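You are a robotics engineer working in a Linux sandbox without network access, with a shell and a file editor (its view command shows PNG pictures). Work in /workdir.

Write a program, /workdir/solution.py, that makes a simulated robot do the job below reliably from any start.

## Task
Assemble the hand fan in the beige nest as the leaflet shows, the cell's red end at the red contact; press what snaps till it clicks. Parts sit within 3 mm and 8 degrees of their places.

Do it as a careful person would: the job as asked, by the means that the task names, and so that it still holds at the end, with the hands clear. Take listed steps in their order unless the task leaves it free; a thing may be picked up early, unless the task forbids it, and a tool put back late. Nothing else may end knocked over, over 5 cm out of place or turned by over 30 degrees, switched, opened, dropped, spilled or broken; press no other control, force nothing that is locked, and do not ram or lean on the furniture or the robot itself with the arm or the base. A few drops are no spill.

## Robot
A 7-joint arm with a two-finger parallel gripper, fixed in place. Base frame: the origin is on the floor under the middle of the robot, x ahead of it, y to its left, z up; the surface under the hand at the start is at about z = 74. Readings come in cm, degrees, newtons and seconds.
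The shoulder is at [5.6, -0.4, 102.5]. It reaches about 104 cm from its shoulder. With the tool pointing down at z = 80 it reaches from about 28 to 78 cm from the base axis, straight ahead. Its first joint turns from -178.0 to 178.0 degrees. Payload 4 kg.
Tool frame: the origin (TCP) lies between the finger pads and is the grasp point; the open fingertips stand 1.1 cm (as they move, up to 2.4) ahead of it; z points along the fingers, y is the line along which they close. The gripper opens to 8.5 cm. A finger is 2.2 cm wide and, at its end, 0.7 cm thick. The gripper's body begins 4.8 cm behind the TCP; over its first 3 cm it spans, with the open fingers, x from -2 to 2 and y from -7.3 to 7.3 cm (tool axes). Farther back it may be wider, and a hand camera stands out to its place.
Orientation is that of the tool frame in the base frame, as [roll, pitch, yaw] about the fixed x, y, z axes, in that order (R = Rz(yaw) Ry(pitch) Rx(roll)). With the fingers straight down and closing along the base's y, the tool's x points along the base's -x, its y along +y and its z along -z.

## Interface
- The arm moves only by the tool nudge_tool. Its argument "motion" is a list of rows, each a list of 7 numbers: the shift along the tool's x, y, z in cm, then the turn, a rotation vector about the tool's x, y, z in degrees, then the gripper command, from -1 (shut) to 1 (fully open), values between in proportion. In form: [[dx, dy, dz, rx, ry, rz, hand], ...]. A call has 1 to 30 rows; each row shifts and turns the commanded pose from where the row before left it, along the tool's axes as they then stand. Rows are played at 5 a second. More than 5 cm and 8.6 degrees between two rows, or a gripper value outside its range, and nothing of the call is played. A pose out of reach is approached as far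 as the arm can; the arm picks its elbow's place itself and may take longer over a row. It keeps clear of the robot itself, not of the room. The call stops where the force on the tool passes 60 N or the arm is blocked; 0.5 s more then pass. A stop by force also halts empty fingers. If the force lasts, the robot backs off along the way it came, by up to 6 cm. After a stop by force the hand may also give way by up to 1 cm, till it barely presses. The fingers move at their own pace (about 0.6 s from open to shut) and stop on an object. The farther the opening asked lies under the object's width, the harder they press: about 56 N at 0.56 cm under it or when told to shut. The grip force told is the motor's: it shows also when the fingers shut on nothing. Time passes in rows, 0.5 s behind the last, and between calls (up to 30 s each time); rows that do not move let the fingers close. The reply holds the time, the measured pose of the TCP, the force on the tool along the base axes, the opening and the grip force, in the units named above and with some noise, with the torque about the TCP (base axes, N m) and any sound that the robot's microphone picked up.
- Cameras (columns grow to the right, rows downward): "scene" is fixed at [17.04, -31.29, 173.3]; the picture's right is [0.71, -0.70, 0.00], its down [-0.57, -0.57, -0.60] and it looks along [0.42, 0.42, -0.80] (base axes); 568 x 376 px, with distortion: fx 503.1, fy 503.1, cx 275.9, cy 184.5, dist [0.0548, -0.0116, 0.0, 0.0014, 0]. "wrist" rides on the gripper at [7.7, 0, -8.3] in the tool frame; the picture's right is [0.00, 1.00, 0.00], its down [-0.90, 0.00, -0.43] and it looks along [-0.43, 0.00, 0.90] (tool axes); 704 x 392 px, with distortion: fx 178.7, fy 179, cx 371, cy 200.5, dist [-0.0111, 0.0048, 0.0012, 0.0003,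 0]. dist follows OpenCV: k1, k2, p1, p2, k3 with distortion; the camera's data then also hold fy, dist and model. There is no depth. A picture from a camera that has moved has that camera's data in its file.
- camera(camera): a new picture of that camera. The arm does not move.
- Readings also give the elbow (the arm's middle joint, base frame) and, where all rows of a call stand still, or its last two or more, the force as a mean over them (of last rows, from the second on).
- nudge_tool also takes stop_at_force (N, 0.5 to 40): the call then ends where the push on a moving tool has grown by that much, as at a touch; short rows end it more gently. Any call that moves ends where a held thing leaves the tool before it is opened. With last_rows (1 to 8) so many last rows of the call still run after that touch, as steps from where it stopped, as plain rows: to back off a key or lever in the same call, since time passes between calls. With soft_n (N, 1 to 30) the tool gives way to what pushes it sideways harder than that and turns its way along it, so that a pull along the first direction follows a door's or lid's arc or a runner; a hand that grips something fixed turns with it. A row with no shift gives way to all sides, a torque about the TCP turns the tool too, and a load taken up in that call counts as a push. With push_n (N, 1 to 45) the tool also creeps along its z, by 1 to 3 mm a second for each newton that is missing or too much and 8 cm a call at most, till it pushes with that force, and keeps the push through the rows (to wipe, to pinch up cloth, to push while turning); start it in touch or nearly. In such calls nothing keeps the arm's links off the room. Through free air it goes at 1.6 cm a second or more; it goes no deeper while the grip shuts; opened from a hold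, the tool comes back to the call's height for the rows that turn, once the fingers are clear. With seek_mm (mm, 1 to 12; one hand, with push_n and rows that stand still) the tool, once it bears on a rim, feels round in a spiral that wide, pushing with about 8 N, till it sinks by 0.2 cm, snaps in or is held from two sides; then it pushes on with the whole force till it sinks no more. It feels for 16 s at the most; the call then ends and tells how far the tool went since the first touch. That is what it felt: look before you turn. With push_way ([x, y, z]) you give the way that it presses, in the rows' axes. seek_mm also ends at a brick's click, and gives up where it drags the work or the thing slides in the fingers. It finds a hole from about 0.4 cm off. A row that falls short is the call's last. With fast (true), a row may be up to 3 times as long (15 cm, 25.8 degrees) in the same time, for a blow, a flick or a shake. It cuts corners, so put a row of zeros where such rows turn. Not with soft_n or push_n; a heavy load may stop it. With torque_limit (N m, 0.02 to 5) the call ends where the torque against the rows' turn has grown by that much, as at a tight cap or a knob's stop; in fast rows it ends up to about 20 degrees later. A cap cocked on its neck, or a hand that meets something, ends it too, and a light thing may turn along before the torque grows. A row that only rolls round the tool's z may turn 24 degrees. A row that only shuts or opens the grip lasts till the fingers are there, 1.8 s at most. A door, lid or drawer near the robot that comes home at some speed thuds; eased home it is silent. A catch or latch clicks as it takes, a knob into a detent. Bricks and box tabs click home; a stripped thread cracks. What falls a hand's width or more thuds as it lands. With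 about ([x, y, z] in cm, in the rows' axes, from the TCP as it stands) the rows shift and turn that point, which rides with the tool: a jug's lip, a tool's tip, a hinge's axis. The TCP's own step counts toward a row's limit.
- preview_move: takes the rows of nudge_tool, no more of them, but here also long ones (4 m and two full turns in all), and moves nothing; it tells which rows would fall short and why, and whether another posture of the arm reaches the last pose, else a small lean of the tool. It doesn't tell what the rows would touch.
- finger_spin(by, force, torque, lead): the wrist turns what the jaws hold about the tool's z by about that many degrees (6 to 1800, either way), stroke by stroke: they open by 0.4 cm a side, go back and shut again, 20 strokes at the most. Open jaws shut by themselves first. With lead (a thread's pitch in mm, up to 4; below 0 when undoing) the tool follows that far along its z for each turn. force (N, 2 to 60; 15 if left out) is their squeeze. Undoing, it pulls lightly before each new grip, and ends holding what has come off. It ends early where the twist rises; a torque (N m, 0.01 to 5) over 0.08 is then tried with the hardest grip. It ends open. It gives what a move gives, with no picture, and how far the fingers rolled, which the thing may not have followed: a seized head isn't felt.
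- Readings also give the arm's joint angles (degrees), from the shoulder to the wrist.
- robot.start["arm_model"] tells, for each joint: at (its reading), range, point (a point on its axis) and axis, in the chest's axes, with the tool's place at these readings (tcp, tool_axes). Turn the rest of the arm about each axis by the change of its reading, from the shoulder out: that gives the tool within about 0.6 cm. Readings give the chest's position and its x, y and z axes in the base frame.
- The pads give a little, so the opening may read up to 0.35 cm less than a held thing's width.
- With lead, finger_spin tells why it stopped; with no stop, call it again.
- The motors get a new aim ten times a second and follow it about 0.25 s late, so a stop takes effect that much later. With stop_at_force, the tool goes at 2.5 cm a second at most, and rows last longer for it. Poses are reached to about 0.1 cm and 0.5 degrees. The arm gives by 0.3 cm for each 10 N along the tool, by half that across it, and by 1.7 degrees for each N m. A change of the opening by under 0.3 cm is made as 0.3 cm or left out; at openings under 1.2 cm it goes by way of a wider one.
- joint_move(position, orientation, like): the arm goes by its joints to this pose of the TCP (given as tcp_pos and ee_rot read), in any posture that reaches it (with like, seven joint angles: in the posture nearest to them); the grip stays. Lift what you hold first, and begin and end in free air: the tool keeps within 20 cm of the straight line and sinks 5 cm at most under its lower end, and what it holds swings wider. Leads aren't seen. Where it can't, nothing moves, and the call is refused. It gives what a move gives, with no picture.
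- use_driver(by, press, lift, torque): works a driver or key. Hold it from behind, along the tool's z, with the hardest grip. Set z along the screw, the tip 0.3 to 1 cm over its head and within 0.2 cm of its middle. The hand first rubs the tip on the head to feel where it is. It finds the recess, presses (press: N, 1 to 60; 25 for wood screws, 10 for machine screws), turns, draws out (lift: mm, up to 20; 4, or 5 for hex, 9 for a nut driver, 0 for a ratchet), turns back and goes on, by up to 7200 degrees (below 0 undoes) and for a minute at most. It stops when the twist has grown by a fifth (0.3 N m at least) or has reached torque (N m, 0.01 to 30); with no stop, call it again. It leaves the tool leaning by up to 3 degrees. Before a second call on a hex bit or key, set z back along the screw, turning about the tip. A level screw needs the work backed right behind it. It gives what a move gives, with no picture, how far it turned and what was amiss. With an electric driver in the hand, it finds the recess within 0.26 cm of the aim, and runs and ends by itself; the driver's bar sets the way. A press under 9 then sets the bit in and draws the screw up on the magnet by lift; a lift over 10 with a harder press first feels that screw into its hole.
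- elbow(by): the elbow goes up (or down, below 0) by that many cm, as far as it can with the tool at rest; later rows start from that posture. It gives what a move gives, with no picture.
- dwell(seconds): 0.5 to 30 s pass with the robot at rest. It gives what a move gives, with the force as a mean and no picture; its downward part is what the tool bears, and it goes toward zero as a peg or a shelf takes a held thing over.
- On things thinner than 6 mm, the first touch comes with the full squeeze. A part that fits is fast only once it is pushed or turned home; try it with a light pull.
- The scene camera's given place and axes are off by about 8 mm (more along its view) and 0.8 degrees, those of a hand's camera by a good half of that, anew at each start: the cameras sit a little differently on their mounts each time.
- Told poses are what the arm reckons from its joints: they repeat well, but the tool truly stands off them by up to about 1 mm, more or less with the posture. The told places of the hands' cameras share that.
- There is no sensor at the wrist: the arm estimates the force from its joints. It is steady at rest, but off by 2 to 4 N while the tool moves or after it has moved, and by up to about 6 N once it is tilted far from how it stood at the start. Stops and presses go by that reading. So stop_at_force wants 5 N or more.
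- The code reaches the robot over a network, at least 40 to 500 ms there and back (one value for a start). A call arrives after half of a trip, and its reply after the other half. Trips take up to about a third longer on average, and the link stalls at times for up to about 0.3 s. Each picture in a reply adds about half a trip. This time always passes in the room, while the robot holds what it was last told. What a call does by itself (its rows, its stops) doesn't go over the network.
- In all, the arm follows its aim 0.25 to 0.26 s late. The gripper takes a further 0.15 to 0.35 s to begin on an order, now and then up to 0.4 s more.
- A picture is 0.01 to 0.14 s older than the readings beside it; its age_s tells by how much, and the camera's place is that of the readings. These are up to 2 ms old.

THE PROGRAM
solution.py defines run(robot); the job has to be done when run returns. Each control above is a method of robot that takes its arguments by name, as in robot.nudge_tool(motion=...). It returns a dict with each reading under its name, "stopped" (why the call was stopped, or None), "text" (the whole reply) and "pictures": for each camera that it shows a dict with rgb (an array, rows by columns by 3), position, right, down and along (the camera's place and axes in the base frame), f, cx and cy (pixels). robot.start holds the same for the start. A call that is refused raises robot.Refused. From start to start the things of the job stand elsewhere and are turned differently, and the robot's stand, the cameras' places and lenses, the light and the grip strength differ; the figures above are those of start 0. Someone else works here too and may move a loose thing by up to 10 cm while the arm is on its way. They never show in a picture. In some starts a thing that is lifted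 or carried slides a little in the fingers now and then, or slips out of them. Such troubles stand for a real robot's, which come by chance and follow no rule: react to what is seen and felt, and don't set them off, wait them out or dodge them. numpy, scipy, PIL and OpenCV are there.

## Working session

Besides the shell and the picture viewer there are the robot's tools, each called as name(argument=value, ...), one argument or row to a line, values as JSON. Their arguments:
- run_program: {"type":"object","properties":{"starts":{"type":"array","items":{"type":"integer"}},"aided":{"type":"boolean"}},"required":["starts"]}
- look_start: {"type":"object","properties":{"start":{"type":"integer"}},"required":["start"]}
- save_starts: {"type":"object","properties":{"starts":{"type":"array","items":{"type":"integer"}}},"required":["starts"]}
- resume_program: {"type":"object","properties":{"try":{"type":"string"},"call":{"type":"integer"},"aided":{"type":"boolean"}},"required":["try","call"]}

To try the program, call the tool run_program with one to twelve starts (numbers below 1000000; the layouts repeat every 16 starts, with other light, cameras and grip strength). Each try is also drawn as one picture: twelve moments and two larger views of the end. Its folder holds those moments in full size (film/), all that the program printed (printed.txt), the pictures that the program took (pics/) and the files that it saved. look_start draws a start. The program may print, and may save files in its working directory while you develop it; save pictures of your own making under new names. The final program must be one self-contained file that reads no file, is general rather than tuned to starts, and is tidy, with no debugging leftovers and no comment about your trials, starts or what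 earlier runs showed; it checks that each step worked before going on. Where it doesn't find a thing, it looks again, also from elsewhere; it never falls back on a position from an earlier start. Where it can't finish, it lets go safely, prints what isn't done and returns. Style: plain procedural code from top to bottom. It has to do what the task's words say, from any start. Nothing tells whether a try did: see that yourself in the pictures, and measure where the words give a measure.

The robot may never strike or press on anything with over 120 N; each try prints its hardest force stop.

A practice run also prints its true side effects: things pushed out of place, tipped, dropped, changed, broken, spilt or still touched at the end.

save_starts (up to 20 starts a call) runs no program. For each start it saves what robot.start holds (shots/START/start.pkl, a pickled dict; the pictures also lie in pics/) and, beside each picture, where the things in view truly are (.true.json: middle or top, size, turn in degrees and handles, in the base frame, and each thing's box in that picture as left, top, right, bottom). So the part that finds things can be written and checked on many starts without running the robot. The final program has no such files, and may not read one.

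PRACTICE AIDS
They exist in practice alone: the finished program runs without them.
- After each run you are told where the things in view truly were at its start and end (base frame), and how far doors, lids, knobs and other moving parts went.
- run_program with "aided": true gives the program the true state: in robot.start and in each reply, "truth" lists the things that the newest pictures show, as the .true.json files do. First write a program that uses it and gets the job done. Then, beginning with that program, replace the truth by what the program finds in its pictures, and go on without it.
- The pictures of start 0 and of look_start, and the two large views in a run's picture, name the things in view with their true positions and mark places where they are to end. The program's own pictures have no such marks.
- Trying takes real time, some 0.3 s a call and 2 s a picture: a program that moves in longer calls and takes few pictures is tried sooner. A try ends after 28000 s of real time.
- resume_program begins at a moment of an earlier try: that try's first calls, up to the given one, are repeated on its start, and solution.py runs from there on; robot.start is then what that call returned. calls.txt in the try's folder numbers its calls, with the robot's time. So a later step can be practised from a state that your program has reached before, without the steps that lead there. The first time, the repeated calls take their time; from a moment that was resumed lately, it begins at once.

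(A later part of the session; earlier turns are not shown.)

View /workdir/pics/t.png

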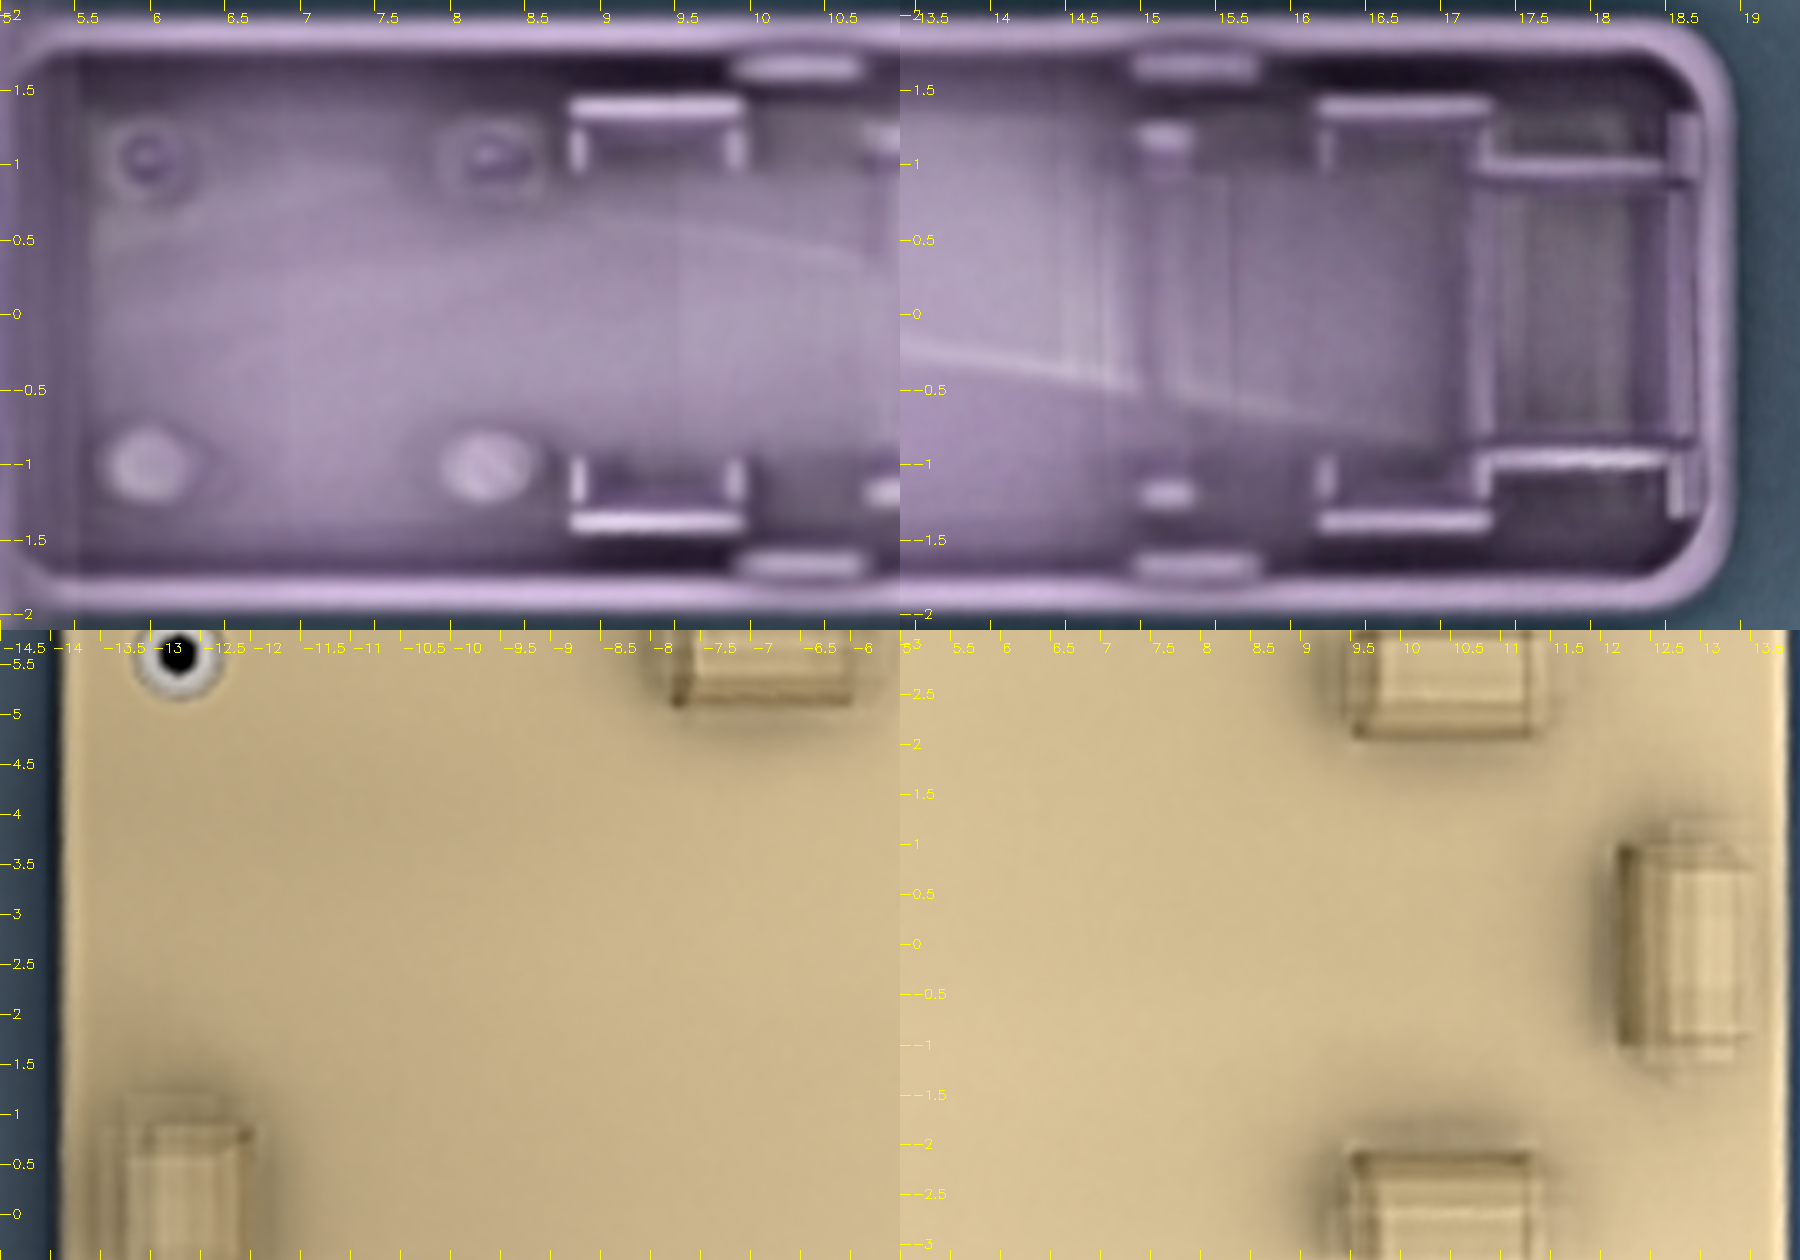

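```bash
cd /workdir && ls && ls src dev runs pics | head -150
```

```text
dev
pics
runs
shots
solution.py
src
start0
tab.py
dev:
ba.py
base.py
e1.py
m1.py
m2.py
m3.py
mf.py
u.py

pics:
all_scene.png
all_wrist.png
t.png
t2.png

runs:
002_start1
003_start1
004_start1
005_start1
006_start1
007_start6
007_start7
008_start7

src:
a_geom.py
c_vision.py
```

```bash
cd /workdir && cat src/a_geom.py src/c_vision.py
```

```text
"""Assemble the hand fan in its nest, step by step as the leaflet shows.

Every part is found with the hand camera: colour gives the rough place, an edge
model of the part gives the exact pose. Lengths are in cm, angles in degrees.
"""
import cv2
import numpy as np
from scipy.optimize import least_squares
from scipy.spatial.transform import Rotation

TABLE = 74.0
SHOULDER = np.array([5.6, 0.0, 102.5])
UP = np.array([0.0, 0.0, 1.0])


# ---------------------------------------------------------------- poses

def pose(shift=(0, 0, 0), turn=(0, 0, 0)):
    """A 4 x 4 pose from a shift and a rotation vector."""
    matrix = np.eye(4)
    matrix[:3, :3] = Rotation.from_rotvec(np.array(turn, float), degrees=True).as_matrix()
    matrix[:3, 3] = shift
    return matrix


def flat(x, y, z, yaw=0.0):
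    return pose((x, y, z), (0, 0, yaw))


def inverse(matrix):
    return np.linalg.inv(matrix)


def apply(matrix, points):
    return np.asarray(points, float) @ matrix[:3, :3].T + matrix[:3, 3]


def turn_of(matrix):
    return Rotation.from_matrix(matrix[:3, :3]).as_rotvec(degrees=True)


def heading(vector):
    return np.degrees(np.arctan2(vector[1], vector[0]))


def direction(angle):
    return np.array([np.cos(np.radians(angle)), np.sin(np.radians(angle)), 0.0])


def wrap(angle, period=360):
    return (angle + period / 2) % period - period / 2


def norm(vector):
    return np.linalg.norm(vector, axis=-1)


def unit(vector):
    return vector / np.maximum(norm(vector), 1e-9)[..., None]


# ---------------------------------------------------------------- edge models

def circle(radius, x=0.0, y=0.0):
    angles = np.linspace(0, 2 * np.pi, 48 if radius > 3 else 24, endpoint=False)
    return np.c_[x + radius * np.cos(angles), y + radius * np.sin(angles)]


def rectangle(length, width, x=0.0, y=0.0, corner=0.0):
    points = []
    for quarter, (i, j) in enumerate(((1, 1), (-1, 1), (-1, -1), (1, -1))):
        middle = np.array([x + i * (length / 2 - corner), y + j * (width / 2 - corner)])
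        for angle in ((0, 30, 60, 90) if corner else (0,)):
            points.append(middle + corner * direction(90 * quarter + angle)[:2])
    return np.array(points)


def line(start, end, spacing=0.15):
    start, end = np.array(start, float), np.array(end, float)
    count = max(1, int(round(norm(end - start) / spacing + 0.013)))
    points = start + np.outer((np.arange(count) + 0.5) / count, end - start)
    return [("edge", np.c_[points, np.tile(unit(end - start), (count, 1))])]


def loop(outline, z, spacing=0.15):
    items = []
    for start, end in zip(outline, np.roll(outline, -1, axis=0)):
        items += line((*start, z), (*end, z), spacing)
    return items


def solid(outline, bottom, top):
    """A convex upright body that hides what lies behind it, as rows of planes."""
    along = unit(np.roll(outline, -1, axis=0) - outline)
    normals = np.c_[along[:, 1], -along[:, 0], np.zeros(len(outline))]
    sides = np.c_[normals, np.sum(normals[:, :2] * outline, axis=1)]
    return [("solid", np.vstack([sides, [0, 0, 1, top], [0, 0, -1, -bottom]]))]


def block(outline, bottom, top, foot=True):
    items = solid(outline, bottom, top) + loop(outline, top)
    for corner in outline:
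        items += line((*corner, bottom), (*corner, top))
    return items + (loop(outline, bottom) if foot else [])


def cylinder(radius, bottom, top, x=0.0, y=0.0, foot=True):
    outline = circle(radius, x, y)
    items = solid(outline, bottom, top) + loop(outline, top) + [("flank", (x, y, radius, bottom, top))]
    return items + (loop(outline, bottom) if foot else [])


def wall(outline, thickness, bottom, top):
    """A thin upright wall just inside an outline."""
    items = []
    for start, end in zip(outline, np.roll(outline, -1, axis=0)):
        inward = thickness * np.array([start[1] - end[1], end[0] - start[0]]) / norm(end - start)
        items += solid(np.array([start, end, end + inward, start + inward]), bottom, top)
    return items


def model(items):
    return {"edges": np.vstack([data for kind, data in items if kind == "edge"]),
            "flanks": [data for kind, data in items if kind == "flank"],
            "solids": [data for kind, data in items if kind == "solid"]}


def hidden(solids, eye, points):
    """Which points one of the solids hides from the eye."""
    covered = np.zeros(len(points), bool)
    for planes in solids:
        room = planes[:, 3] - 0.012 - planes[:, :3] @ eye
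        pace = (points - eye) @ planes[:, :3].T
        with np.errstate(divide="ignore", invalid="ignore"):
            reach = room / pace
        enter = np.where(pace < 0, reach, 0).max(axis=1)
        leave = np.where(pace >= 0, reach, 1).min(axis=1)
        covered |= enter < np.minimum(leave, 1)
    return covered


def outline_of(shape, eye):
    """All edge samples of a model, with the flanks of its cylinders as the eye sees them."""
    edges = [shape["edges"]]
    for x, y, radius, bottom, top in shape["flanks"]:
        towards = eye[:2] - (x, y)
        if norm(towards) > 1.5 * radius:
            spread = np.degrees(np.arccos(radius / norm(towards)))
            for side in (-1, 1):
                foot = (x, y, 0) + radius * direction(heading(towards) + side * spread)
                edges.append(line(foot + bottom * UP, foot + top * UP, 0.1)[0][1])
    return np.vstack(edges)


# ---------------------------------------------------------------- pictures

def project(picture, points):
    """Pixel places of points in the base frame; far outside the picture for those behind it."""
    local = apply(inverse(picture["pose"]), points)
    depth = np.maximum(local[..., 2], 0.05)
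    x, y = np.clip(local[..., 0] / depth, -3, 3), np.clip(local[..., 1] / depth, -3, 3)
    k1, k2, p1, p2, k3 = picture["dist"]
    r2 = x * x + y * y
    bend = 1 + r2 * (k1 + r2 * (k2 + r2 * k3))
    u = (x * bend + 2 * p1 * x * y + p2 * (r2 + 2 * x * x)) * picture["f"] + picture["cx"]
    v = (y * bend + 2 * p2 * x * y + p1 * (r2 + 2 * y * y)) * picture["fy"] + picture["cy"]
    return np.where(local[..., 2:] > 1, np.stack([u, v], axis=-1), -1000.0)


def sample(image, pixels, how=cv2.INTER_LINEAR):
    """Values of an image at pixel places of any shape; zero outside it."""
    places = np.clip(pixels.reshape(-1, 2), -50, 5000).astype(np.float32)
    count = len(places)
    places = np.vstack([places, np.zeros((1024 - count % 1024, 2), np.float32)]).reshape(-1, 1024, 2)
    values = cv2.remap(image, places, None, how)
    return values.reshape(-1, *image.shape[2:])[:count].reshape(*pixels.shape[:-1], *image.shape[2:])


def in_view(picture, points):
    return sample(picture["clear"], project(picture, points), cv2.INTER_NEAREST) > 0


def visible_edges(shape, place, picture, others=()):
    """The model's edge samples that the picture shows, and their normals in the picture."""
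    eye = apply(inverse(place), picture["pose"][:3, 3])
    edges = outline_of(shape, eye)
    edges = edges[in_view(picture, apply(place, edges[:, :3]))]
    edges = edges[~hidden(shape["solids"], eye, edges[:, :3])]
    for solids, other in others:
        local = inverse(other)
        edges = edges[~hidden(solids, apply(local, picture["pose"][:3, 3]), apply(local @ place, edges[:, :3]))]
    pixels = project(picture, apply(place, edges[:, :3]))
    along = project(picture, apply(place, edges[:, :3] + 0.01 * edges[:, 3:])) - pixels
    scale = 0.01 * picture["f"] / norm(edges[:, :3] - eye)
    keep = norm(along) > 0.3 * scale
    along = unit(along[keep])
    return edges[keep, :3], pixels[keep], np.c_[-along[:, 1], along[:, 0]]


def find_edges(picture, pixels, normals, reach):
    """For each sample, how far along its normal the picture's edge lies, and how strong it is."""
    steps = np.arange(-np.ceil(2 * reach) - 2, np.ceil(2 * reach) + 3) * 0.5
    along = np.c_[normals[:, 1], -normals[:, 0]]
    places = pixels[:, None] + normals[:, None] * steps[None, :, None]
    profile = sum(sample(picture["image"], places + k * along[:, None], cv2.INTER_CUBIC) for k in (-1, 0, 1)) / 3
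    slope = norm(profile[:, 2:] - profile[:, :-2])
    before, here, after = slope[:, :-2], slope[:, 1:-1], slope[:, 2:]
    steps = steps[2:-2]
    score = np.where((here >= before) & (here > after), np.sqrt(here), 0) * np.exp(-0.5 * (steps / reach) ** 2)
    rows, best = np.arange(len(pixels)), score.argmax(axis=1)
    before, here, after = before[rows, best], here[rows, best], after[rows, best]
    offset = steps[best] + 0.25 * (after - before) / np.maximum(2 * here - before - after, 1e-3)
    return offset, np.where(score[rows, best] > 0, here, 0)


def fit(shape, start, pictures, slack, reaches=(4, 3, 2, 1.5, 1.2), others=(), axes=None):
    """Move a model until its edges lie on those in the pictures.

    slack says how far it is likely to be off, in three shifts and three turns along the axes of
    the pose `axes` (else the base's, at the model's origin); 0 holds one fixed.
    Returns the pose and the share of the model's edges that were found there.
    """
    axes = pose(start[:3, 3]) if axes is None else axes
    slack = np.array(slack, float)
    free = np.flatnonzero(slack)

    def moved(change):
        return axes @ pose(change[:3], change[3:]) @ inverse(axes) @ start

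    change, share = np.zeros(6), 0.0
    for reach in reaches:
        place = moved(change)
        nudged = [moved(change + 0.01 * np.eye(6)[k]) for k in free]
        slopes, offsets, strengths = [], [], []
        for picture in pictures:
            points, pixels, normals = visible_edges(shape, place, picture, others)
            offset, strength = find_edges(picture, pixels, normals, reach)
            slopes.append(np.stack([np.sum((project(picture, apply(other, points)) - pixels) * normals, axis=1)
                                    for other in nudged], axis=1) / 0.01)
            offsets.append(offset)
            strengths.append(strength)
        slopes, offsets, strengths = np.vstack(slopes), np.concatenate(offsets), np.concatenate(strengths)
        if len(offsets) < 8:
            return place, 0.0
        trust = np.clip((strengths - 4) / 20, 0, 1)
        stiffness = np.diag(1 / slack[free] ** 2)
        step = np.zeros(len(free))
        for width in np.geomspace(reach, 0.3 * reach, 6):
            weights = trust / (1 + ((offsets - slopes @ step) / width) ** 2) ** 2
            step = np.linalg.solve(slopes.T @ (slopes * weights[:, None]) + stiffness,
                                   slopes.T @ (offsets * weights) - stiffness @ change[free])
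        change[free] += step
        share = np.mean((np.abs(offsets - slopes @ step) < 0.8) & (strengths > 6))
    return moved(change), share


def search(shape, starts, picture, span, step, others=()):
    """The starts, each shifted over the table to where its edges agree best with the picture; best first."""
    if "tensor" not in picture:
        across, down = (cv2.Sobel(picture["image"], cv2.CV_32F, i, 1 - i) / 8 for i in (1, 0))
        products = [np.sum(a * b, axis=2) for a, b in ((across, across), (across, down), (down, down))]
        picture["tensor"] = cv2.GaussianBlur(np.dstack(products), (0, 0), 0.8)
    steps = np.arange(-round(span / step), round(span / step) + 1) * step
    shifts = np.array([(x, y, 0) for x in steps for y in steps])
    results = []
    for start in starts:
        points, _, normals = visible_edges(shape, start, picture, others)
        if len(points) < 8:
            continue
        some = slice(None, None, 1 + len(points) // 200)
        nx, ny = normals[some].T
        xx, xy, yy = np.moveaxis(sample(picture["tensor"], project(picture, apply(start, points[some]) + shifts[:, None])), 2, 0)
        across = np.maximum(xx * nx * nx + 2 * xy * nx * ny + yy * ny * ny, 0)
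        contrast = np.maximum(np.sqrt(across) - np.sqrt(np.maximum(xx + yy - across, 0)), 0)
        scores = np.mean(contrast / (contrast + 10), axis=1)
        results.append((scores.max(), pose(shifts[scores.argmax()]) @ start))
    return [place for _, place in sorted(results, key=lambda result: -result[0])]
```

```bash
cd /workdir && cat dev/u.py dev/mf.py dev/base.py dev/ba.py
```

```text
import pickle,numpy as np,cv2,json,glob
from scipy.spatial.transform import Rotation as Rot
def proj(p,X):
    d=np.asarray(X,float)-p['position']
    z=d@p['along']; x=d@p['right']/z; y=d@p['down']/z
    k1,k2,p1,p2,k3=p['dist']; r2=x*x+y*y; f=1+r2*(k1+r2*(k2+r2*k3))
    u=(x*f+2*p1*x*y+p2*(r2+2*x*x))*p['f']+p['cx']; v=(y*f+p1*(r2+2*y*y)+2*p2*x*y)*p['fy']+p['cy']
    u=np.where((z>0.5)&(r2<8),u,-1e4)
    return np.stack([u,v],-1)
def rect(p,o,ex,ey,w,h,ppc,interp=cv2.INTER_CUBIC):
    gx,gy=np.meshgrid((np.arange(int(w*ppc))+.5)/ppc-w/2,(np.arange(int(h*ppc))+.5)/ppc-h/2)
    X=np.asarray(o,float)+gx[...,None]*np.asarray(ex,float)+gy[...,None]*np.asarray(ey,float)
    uv=proj(p,X).astype(np.float32)
    return cv2.remap(np.ascontiguousarray(p['rgb']),uv[...,0],uv[...,1],interp)
def save(n,im): cv2.imwrite('/workdir/pics/'+n+'.png',np.ascontiguousarray(im[...,::-1]) if im.ndim==3 else im)
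def load(f,cam='wrist'):
    r,m=pickle.load(open(f,'rb')); p=r['pictures'][cam]; return p,r,m
NAMES=dict(hou='fan housing',rot='small rotor',mot='fan motor',gri='front grille',cap='centre cap',red='red contact',blk='black contact',brd='circuit board',prt='charging port',cel='battery cell',cov='long cover',knb='speed knob',key='power key')
def tr(r,tag): return [t for t in r['truth'] if t['name']==NAMES[tag]][0]
def look(p,c,size,n=400,up=None):
    """virtual perspective close-up of point c, size cm wide"""
    c=np.asarray(c,float); d=c-p['position']; d/=np.linalg.norm(d)
    ex=np.cross(d,[0,0,1]) if up is None else np.cross(d,up)
    if np.linalg.norm(ex)<0.3 and up is None: ex=-p['right']-d*(-p['right']@d)
    ex/=np.linalg.norm(ex); ey=np.cross(d,ex)
    return rect(p,c,ex,ey,size,size,n/size+1e-6)
def grid(ims,k):
    while len(ims)%k: ims=ims+[np.zeros_like(ims[0])]
    return np.vstack([np.hstack(ims[i:i+k]) for i in range(0,len(ims),k)])
CAL={6:np.array([0.074,-0.059,1.146,0.38,0.36,-0.326]),7:np.array([-0.115,0.103,-0.033,0.202,-0.143,0.195])}
def corr(p,d):
    C=np.stack([p['right'],p['down'],p['along']],1); C=Rot.from_matrix(C).as_matrix()
    q=dict(p); q['position']=p['position']+C@d[:3]; C=C@Rot.from_rotvec(d[3:6],degrees=True).as_matrix()
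    q['right'],q['down'],q['along']=C.T
    return q
def ticks(im,x0,y0,ppc,step=1.0):
    im=im.copy(); h,w=im.shape[:2]
    for x in np.arange(np.ceil(x0/step)*step,x0+w/ppc,step):
        u=int(round((x-x0)*ppc-.5)); cv2.line(im,(u,0),(u,10),(255,255,0),1); cv2.line(im,(u,h-10),(u,h),(255,255,0),1); cv2.putText(im,f'{x:g}',(u+2,22),0,0.45,(255,255,0),1)
    for y in np.arange(np.floor(y0/step)*step,y0-h/ppc,-step):
        v=int(round((y0-y)*ppc-.5)); cv2.line(im,(0,v),(10,v),(255,255,0),1); cv2.putText(im,f'{y:g}',(12,v+4),0,0.45,(255,255,0),1)
    return im
"""offline: dimension fitting"""
import sys,os,glob,pickle; sys.path.insert(0,'/workdir/dev')
import u
from u import save,grid,load,tr,CAL
exec(open('/workdir/src/a_geom.py').read()); exec(open('/workdir/src/c_vision.py').read())
np.set_printoptions(precision=3,suppress=True,linewidth=160)
def mk(p,cal):
    T=np.eye(4); T[:3,:3]=Rotation.from_matrix(np.stack([p['right'],p['down'],p['along']],1)).as_matrix(); T[:3,3]=p['position']
    q={k:p[k] for k in('f','fy','cx','cy','dist')}; q['told']=T; q['pose']=T@pose(cal[:3],cal[3:]); q['rgb']=p['rgb']
    q['image']=cv2.GaussianBlur(p['rgb'].astype(np.float32),(0,0),0.6)
    dark=(q['image'].max(2)<62).astype(np.uint8); dark[:200]=0; n,l=cv2.connectedComponents(dark); m=np.isin(l,np.setdiff1d(l[-1],[0])).astype(np.uint8)
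    q['clear']=1-cv2.dilate(m,np.ones((15,15),np.uint8)); q['clear'][:5]=0;q['clear'][-5:]=0;q['clear'][:,:5]=0;q['clear'][:,-5:]=0
    return q
def show(pic,shape,place,size=400,others=(),box=None):
    pts,px,nm=visible_edges(shape,place,pic,others)
    if len(px)==0: return np.zeros((size,size,3),np.uint8)
    lo,hi=px.min(0),px.max(0); c=(lo+hi)/2; w=(hi-lo).max()*1.15+8
    if box is not None: c=project(pic,apply(place,box[0])); w=box[1]
    k=size/w; M=np.array([[k,0,size/2-k*c[0]],[0,k,size/2-k*c[1]]])
    im=cv2.warpAffine(np.ascontiguousarray(pic['rgb']),M,(size,size),flags=cv2.INTER_CUBIC)
    off,st=find_edges(pic,px,nm,1.2)
    for p,o,s in zip(px,off,st):
        q=M@[*p,1]; cv2.circle(im,(int(round(q[0]*16)),int(round(q[1]*16))),20,(0,255,0) if abs(o)<0.8 and s>6 else (255,0,0),-1,cv2.LINE_AA,4)
    return im
def dims(build,par,sets,fixed=(),slack=(1,1,.1,0,0,10),verbose=True,view=0.01):
    """sets: list of [place,pics]"""
    par=dict(par); keys=[k for k in par if k not in fixed]; p0=np.array([par[k] for k in keys])
    for st in sets: st[0]=fit(build(**par),st[0],st[1],slack,(5,4,3,2,2))[0]
    fr=np.flatnonzero(slack); nk=len(keys); N0=nk+len(fr)*len(sets); allp=[p for st in sets for p in st[1]]; N=N0+3*len(allp); dv=np.zeros(3*len(allp))
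    for reach in (2.5,2,2,1.5,1.5,1.2,1.2,1.2):
        sh=build(**par); alt=[build(**{**par,k:par[k]+1e-4}) for k in keys]; J=[];O=[];Sg=[]
        for si,(place,pics) in enumerate(sets):
            for pic in pics:
                eye=apply(inverse(place),pic['pose'][:3,3]); E=outline_of(sh,eye)[:,:3]
                pts,px,nm=visible_edges(sh,place,pic)
                if len(pts)<3: continue
                idx=np.argmin(norm(pts[:,None]-E[None]),1); o,s=find_edges(pic,px,nm,reach); j=np.zeros((len(pts),N))
                for a,al in enumerate(alt):
                    E2=outline_of(al,eye)[:,:3]
                    if len(E2)==len(E): j[:,a]=np.sum((project(pic,apply(place,E2[idx]))-px)*nm,1)/1e-4
                for a,k in enumerate(fr):
                    d=np.eye(6)[k]*1e-3; A=pose(place[:3,3]); j[:,nk+si*len(fr)+a]=np.sum((project(pic,apply(A@pose(d[:3],d[3:])@inverse(A)@place,pts))-px)*nm,1)/1e-3
                pi=[k for k,q in enumerate(allp) if q is pic][0]
                for a in range(3): j[:,N0+3*pi+a]=-np.sum((project(pic,apply(place,pts)+np.eye(3)[a]*1e-3)-px)*nm,1)/1e-3
                J.append(j);O.append(o);Sg.append(s)
        J=np.vstack(J);O=np.concatenate(O);t=np.clip((np.concatenate(Sg)-4)/20,0,1); st=np.zeros(N)
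        K=np.diag(np.r_[np.ones(nk)/0.1**2,np.ones(N0-nk)*0.01,np.ones(N-N0)/view**2])
        for w in np.geomspace(reach,0.3*reach,6):
            W=t/(1+((O-J@st)/w)**2)**2; st=np.linalg.solve(J.T@(J*W[:,None])+K,J.T@(O*W)-K@np.r_[np.zeros(N0),dv])
        for a,k in enumerate(keys): par[k]+=st[a]
        dv+=st[N0:]
        for a,q in enumerate(allp): q['pose']=pose(st[N0+3*a:N0+3*a+3])@q['pose']
        for si,s_ in enumerate(sets):
            d=np.zeros(6); d[fr]=st[nk+si*len(fr):nk+(si+1)*len(fr)]; A=pose(s_[0][:3,3]); s_[0]=A@pose(d[:3],d[3:])@inverse(A)@s_[0]
    if verbose: print(' '.join(f'{k}={v:.3f}' for k,v in par.items()),'| dv',dv.reshape(-1,3).std(0),'med',np.median(abs(O[t>0.5])).round(2),[ (s_[0][:3,3],float(heading(s_[0][:3,0]).round(2))) for s_ in sets])
    return par
def getset(run,tag,cal,pat=None,dx=0,skip=()):
    L=[load(f) for f in sorted(glob.glob(f'/workdir/runs/{run}/{pat or tag}*.pkl')) if not any(k in f for k in skip)]
    t=tr(L[0][1],tag) if tag in u.NAMES else None
    place=flat(*t['centre'][:2],74,t['yaw'])@pose((dx,0,0)) if t else None
    if t and t['tilt']: place=flat(*t['centre'][:2],74+t['size'][0]/2,t['yaw'])@pose(turn=(0,90,0))@pose((0,0,-t['size'][2]/2))
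    return [place,[mk(l[0],cal) for l in L]]
import time, pickle
import numpy as np, cv2
from scipy.spatial.transform import Rotation as Rot
S = {}
def meas():
    r = S['r']
    return np.array(r['tcp_pos'], float), Rot.from_euler('xyz', r['ee_rot'], degrees=True).as_matrix()
def ori(o):
    """o=(yaw, lean_x, lean_y): fingers lean toward +x,+y by these degrees"""
    return Rot.from_rotvec([o[2], -o[1], 0], degrees=True).as_matrix() @ Rot.from_euler('xyz', [180, 0, o[0]], degrees=True).as_matrix()
def wrap(a): return (a + 180) % 360 - 180
def azim(p): return np.degrees(np.arctan2(p[1], p[0] - 5.6))
def goto(p, o, g=None, step=4.5, **kw):
    if g is not None: S['g'] = g
    p = np.array(p, float); o = np.array(o, float)
    o[0] = azim(p) + wrap(o[0] - azim(p))
    p0, R0 = meas(); o0 = S['o']
    n = max(1, int(np.ceil(max(np.linalg.norm(p - p0) / step, np.linalg.norm(o - o0) / 7.5))))
    way=[(p0,R0)]+[(p0+(p+[0,0,0.3]-p0)*(i+1)/n,ori(o0 + (o - o0) * (i + 1) / n)) for i in range(n)]+[(p,ori(o))]*3
    rows = [[float(v) for v in (*(a[1].T @ (b[0]-a[0])), *Rot.from_matrix(a[1].T @ b[1]).as_rotvec(degrees=True), S['g'])] for a,b in zip(way,way[1:])]
    for i in range(0, len(rows), 30):
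        S['r'] = S['robot'].nudge_tool(motion=rows[i:i + 30], **kw)
    S['p'], S['o'] = p, o
    if S['r']['stopped'] or np.linalg.norm(meas()[0]-p)>0.6: print('OFF',p,o,S['r']['text']); raise SystemExit
    j=S['r']['joint angles']
    if abs(j[2])>30 and abs(o[0]-azim(p))<120: S['r']=S['robot'].elbow(by=20)
    return S['r']
def snap(name, cam='wrist'):
    r = S['robot'].camera(camera=cam)
    pickle.dump((r, S['r']), open(name + '.pkl', 'wb'))
    return r
def begin(robot):
    r=robot.start
    S.update(robot=robot, r=r, g=1.0)
    S['p']=np.array(r['tcp_pos']); S['o']=np.array([180.0*np.sign(r['joint angles'][6]),0,0])
def truth(name):
    return [t for t in S['robot'].start['truth'] if t['name']==name][0]
def view(name,c,yaw,lean,dist,off=0.0,g=1):
    """camera at dist from c; lean>0 leans the fingers toward tool -x; off: angle of the target from tool z toward the fingers"""
    y=np.radians(yaw); o=[yaw,-lean*np.cos(y),-lean*np.sin(y)]
    R=ori(o); a=np.radians(off)
    p=np.array(c)-R@(np.array([7.7,0,-8.3])+dist*np.array([-np.sin(a),0,np.cos(a)]))
    cam=p+R@np.array([7.7,0,-8.3]); w=p-31*R[:,2]
    if np.linalg.norm(w-[5.6,0,102.5])>72 or np.hypot(w[0]-5.6,w[1])<22 or (-32<p[1]<32 and max(p[0]+2,cam[0]-2)>73): return
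    up=max(S['p'][2],p[2],81)
    if abs(up-S['p'][2])>0.5: goto([*S['p'][:2],up],S['o'],g)
    goto([*p[:2],up],o,g)
    if up>p[2]: goto(p,o,g)
    snap(name)
import sys,os; sys.path.insert(0,'/workdir/dev')
from u import *
from scipy.optimize import least_squares
np.set_printoptions(precision=3,suppress=True,linewidth=160)
def corr(p,d):
    C=np.stack([p['right'],p['down'],p['along']],1); C=Rot.from_matrix(C).as_matrix()
    q=dict(p); q['position']=p['position']+C@d[:3]; C=C@Rot.from_rotvec(d[3:6],degrees=True).as_matrix()
    q['right'],q['down'],q['along']=C.T
    if len(d)>6: q['f']=p['f']+d[6]; q['fy']=p['fy']+d[7]; q['cx']=p['cx']+d[8]; q['cy']=p['cy']+d[9]
    return q
def screws(x):
    a=np.radians(x[3]); R=np.array([[np.cos(a),-np.sin(a),0],[np.sin(a),np.cos(a),0],[0,0,1]])
    return np.array([[i*x[4],j*x[5],0] for i in(-1,1) for j in(-1,1)])@R.T+x[:3]
def find(p,X,rng):
    uv=proj(p,X)
    if not(12<uv[0]<692 and 12<uv[1]<240): return None
    if (p['position'][2]-X[2])/np.linalg.norm(p['position']-X)<0.6: return None
    n=30; w=2*rng+1.6
    im=rect(p,X,[1,0,0],[0,1,0],w,w,n,cv2.INTER_CUBIC).astype(np.float32)
    g=im[...,0]
    r=cv2.GaussianBlur(g,(0,0),0.12*n)-cv2.GaussianBlur(g,(0,0),0.3*n)
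    k=int(0.8*n); rr=r[k:-k,k:-k]; j,i=np.unravel_index(rr.argmin(),rr.shape); j+=k;i+=k
    if r[j,i]>-10: return None
    dx=(r[j,i-1]-r[j,i+1])/(2*(r[j,i-1]+r[j,i+1]-2*r[j,i])); dy=(r[j-1,i]-r[j+1,i])/(2*(r[j-1,i]+r[j+1,i]-2*r[j,i]))
    return proj(p,X+[(i+dx+.5)/n-w/2,(j+dy+.5)/n-w/2,0])
if __name__=='__main__':
 for s,c in((7,[53.7,-9.0,75.2,-90]),(6,[55,5.5,75,-90])):
  P=[load(f)[0] for f in sorted(glob.glob(f'/workdir/runs/007_start{s}/nest*.pkl'))]
  if s==6:
    im=rect(P[0],[55,4,75],[1,0,0],[0,1,0],50,50,10); m=(im[...,0].astype(int)-im[...,2]>25).astype(np.uint8); 
    im=rect(load('/workdir/runs/007_start6/nest2.pkl')[0],[55,4,75],[1,0,0],[0,1,0],50,50,10); m|=(im[...,0].astype(int)-im[...,2]>25).astype(np.uint8)
    cs=cv2.findContours(m,0,1)[0]; (cx,cy),wh,an=cv2.minAreaRect(max(cs,key=cv2.contourArea)); c=[30+cx/10,-21+cy/10,75,-90+(an+45)%90-45]; print(c,wh)
  x=np.array([*c,12.75,5.62]+[0]*6,float)
  for it,rng in enumerate((0.9,0.4,0.3,0.3,0.3)):
    obs=[(k,i,u) for k,p in enumerate(P) for i,X in enumerate(screws(x)) if (u:=find(corr(p,x[6:]),X,rng)) is not None]
    def res(x):
        Q=[corr(p,x[6:]) for p in P]; X=screws(x)
        return np.concatenate([proj(Q[k],X[i])-u for k,i,u in obs])
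    if it==4: x=np.r_[x,0,0,0,0]
    o=least_squares(res,x,loss='soft_l1',f_scale=0.3); x=o.x
    if it>=3: print(s,len(obs),x,np.median(abs(o.fun)),'\n sd',0.2*np.sqrt(np.diag(np.linalg.inv(o.jac.T@o.jac))))
    if it==3: print(o.fun.reshape(-1,2).T)
```

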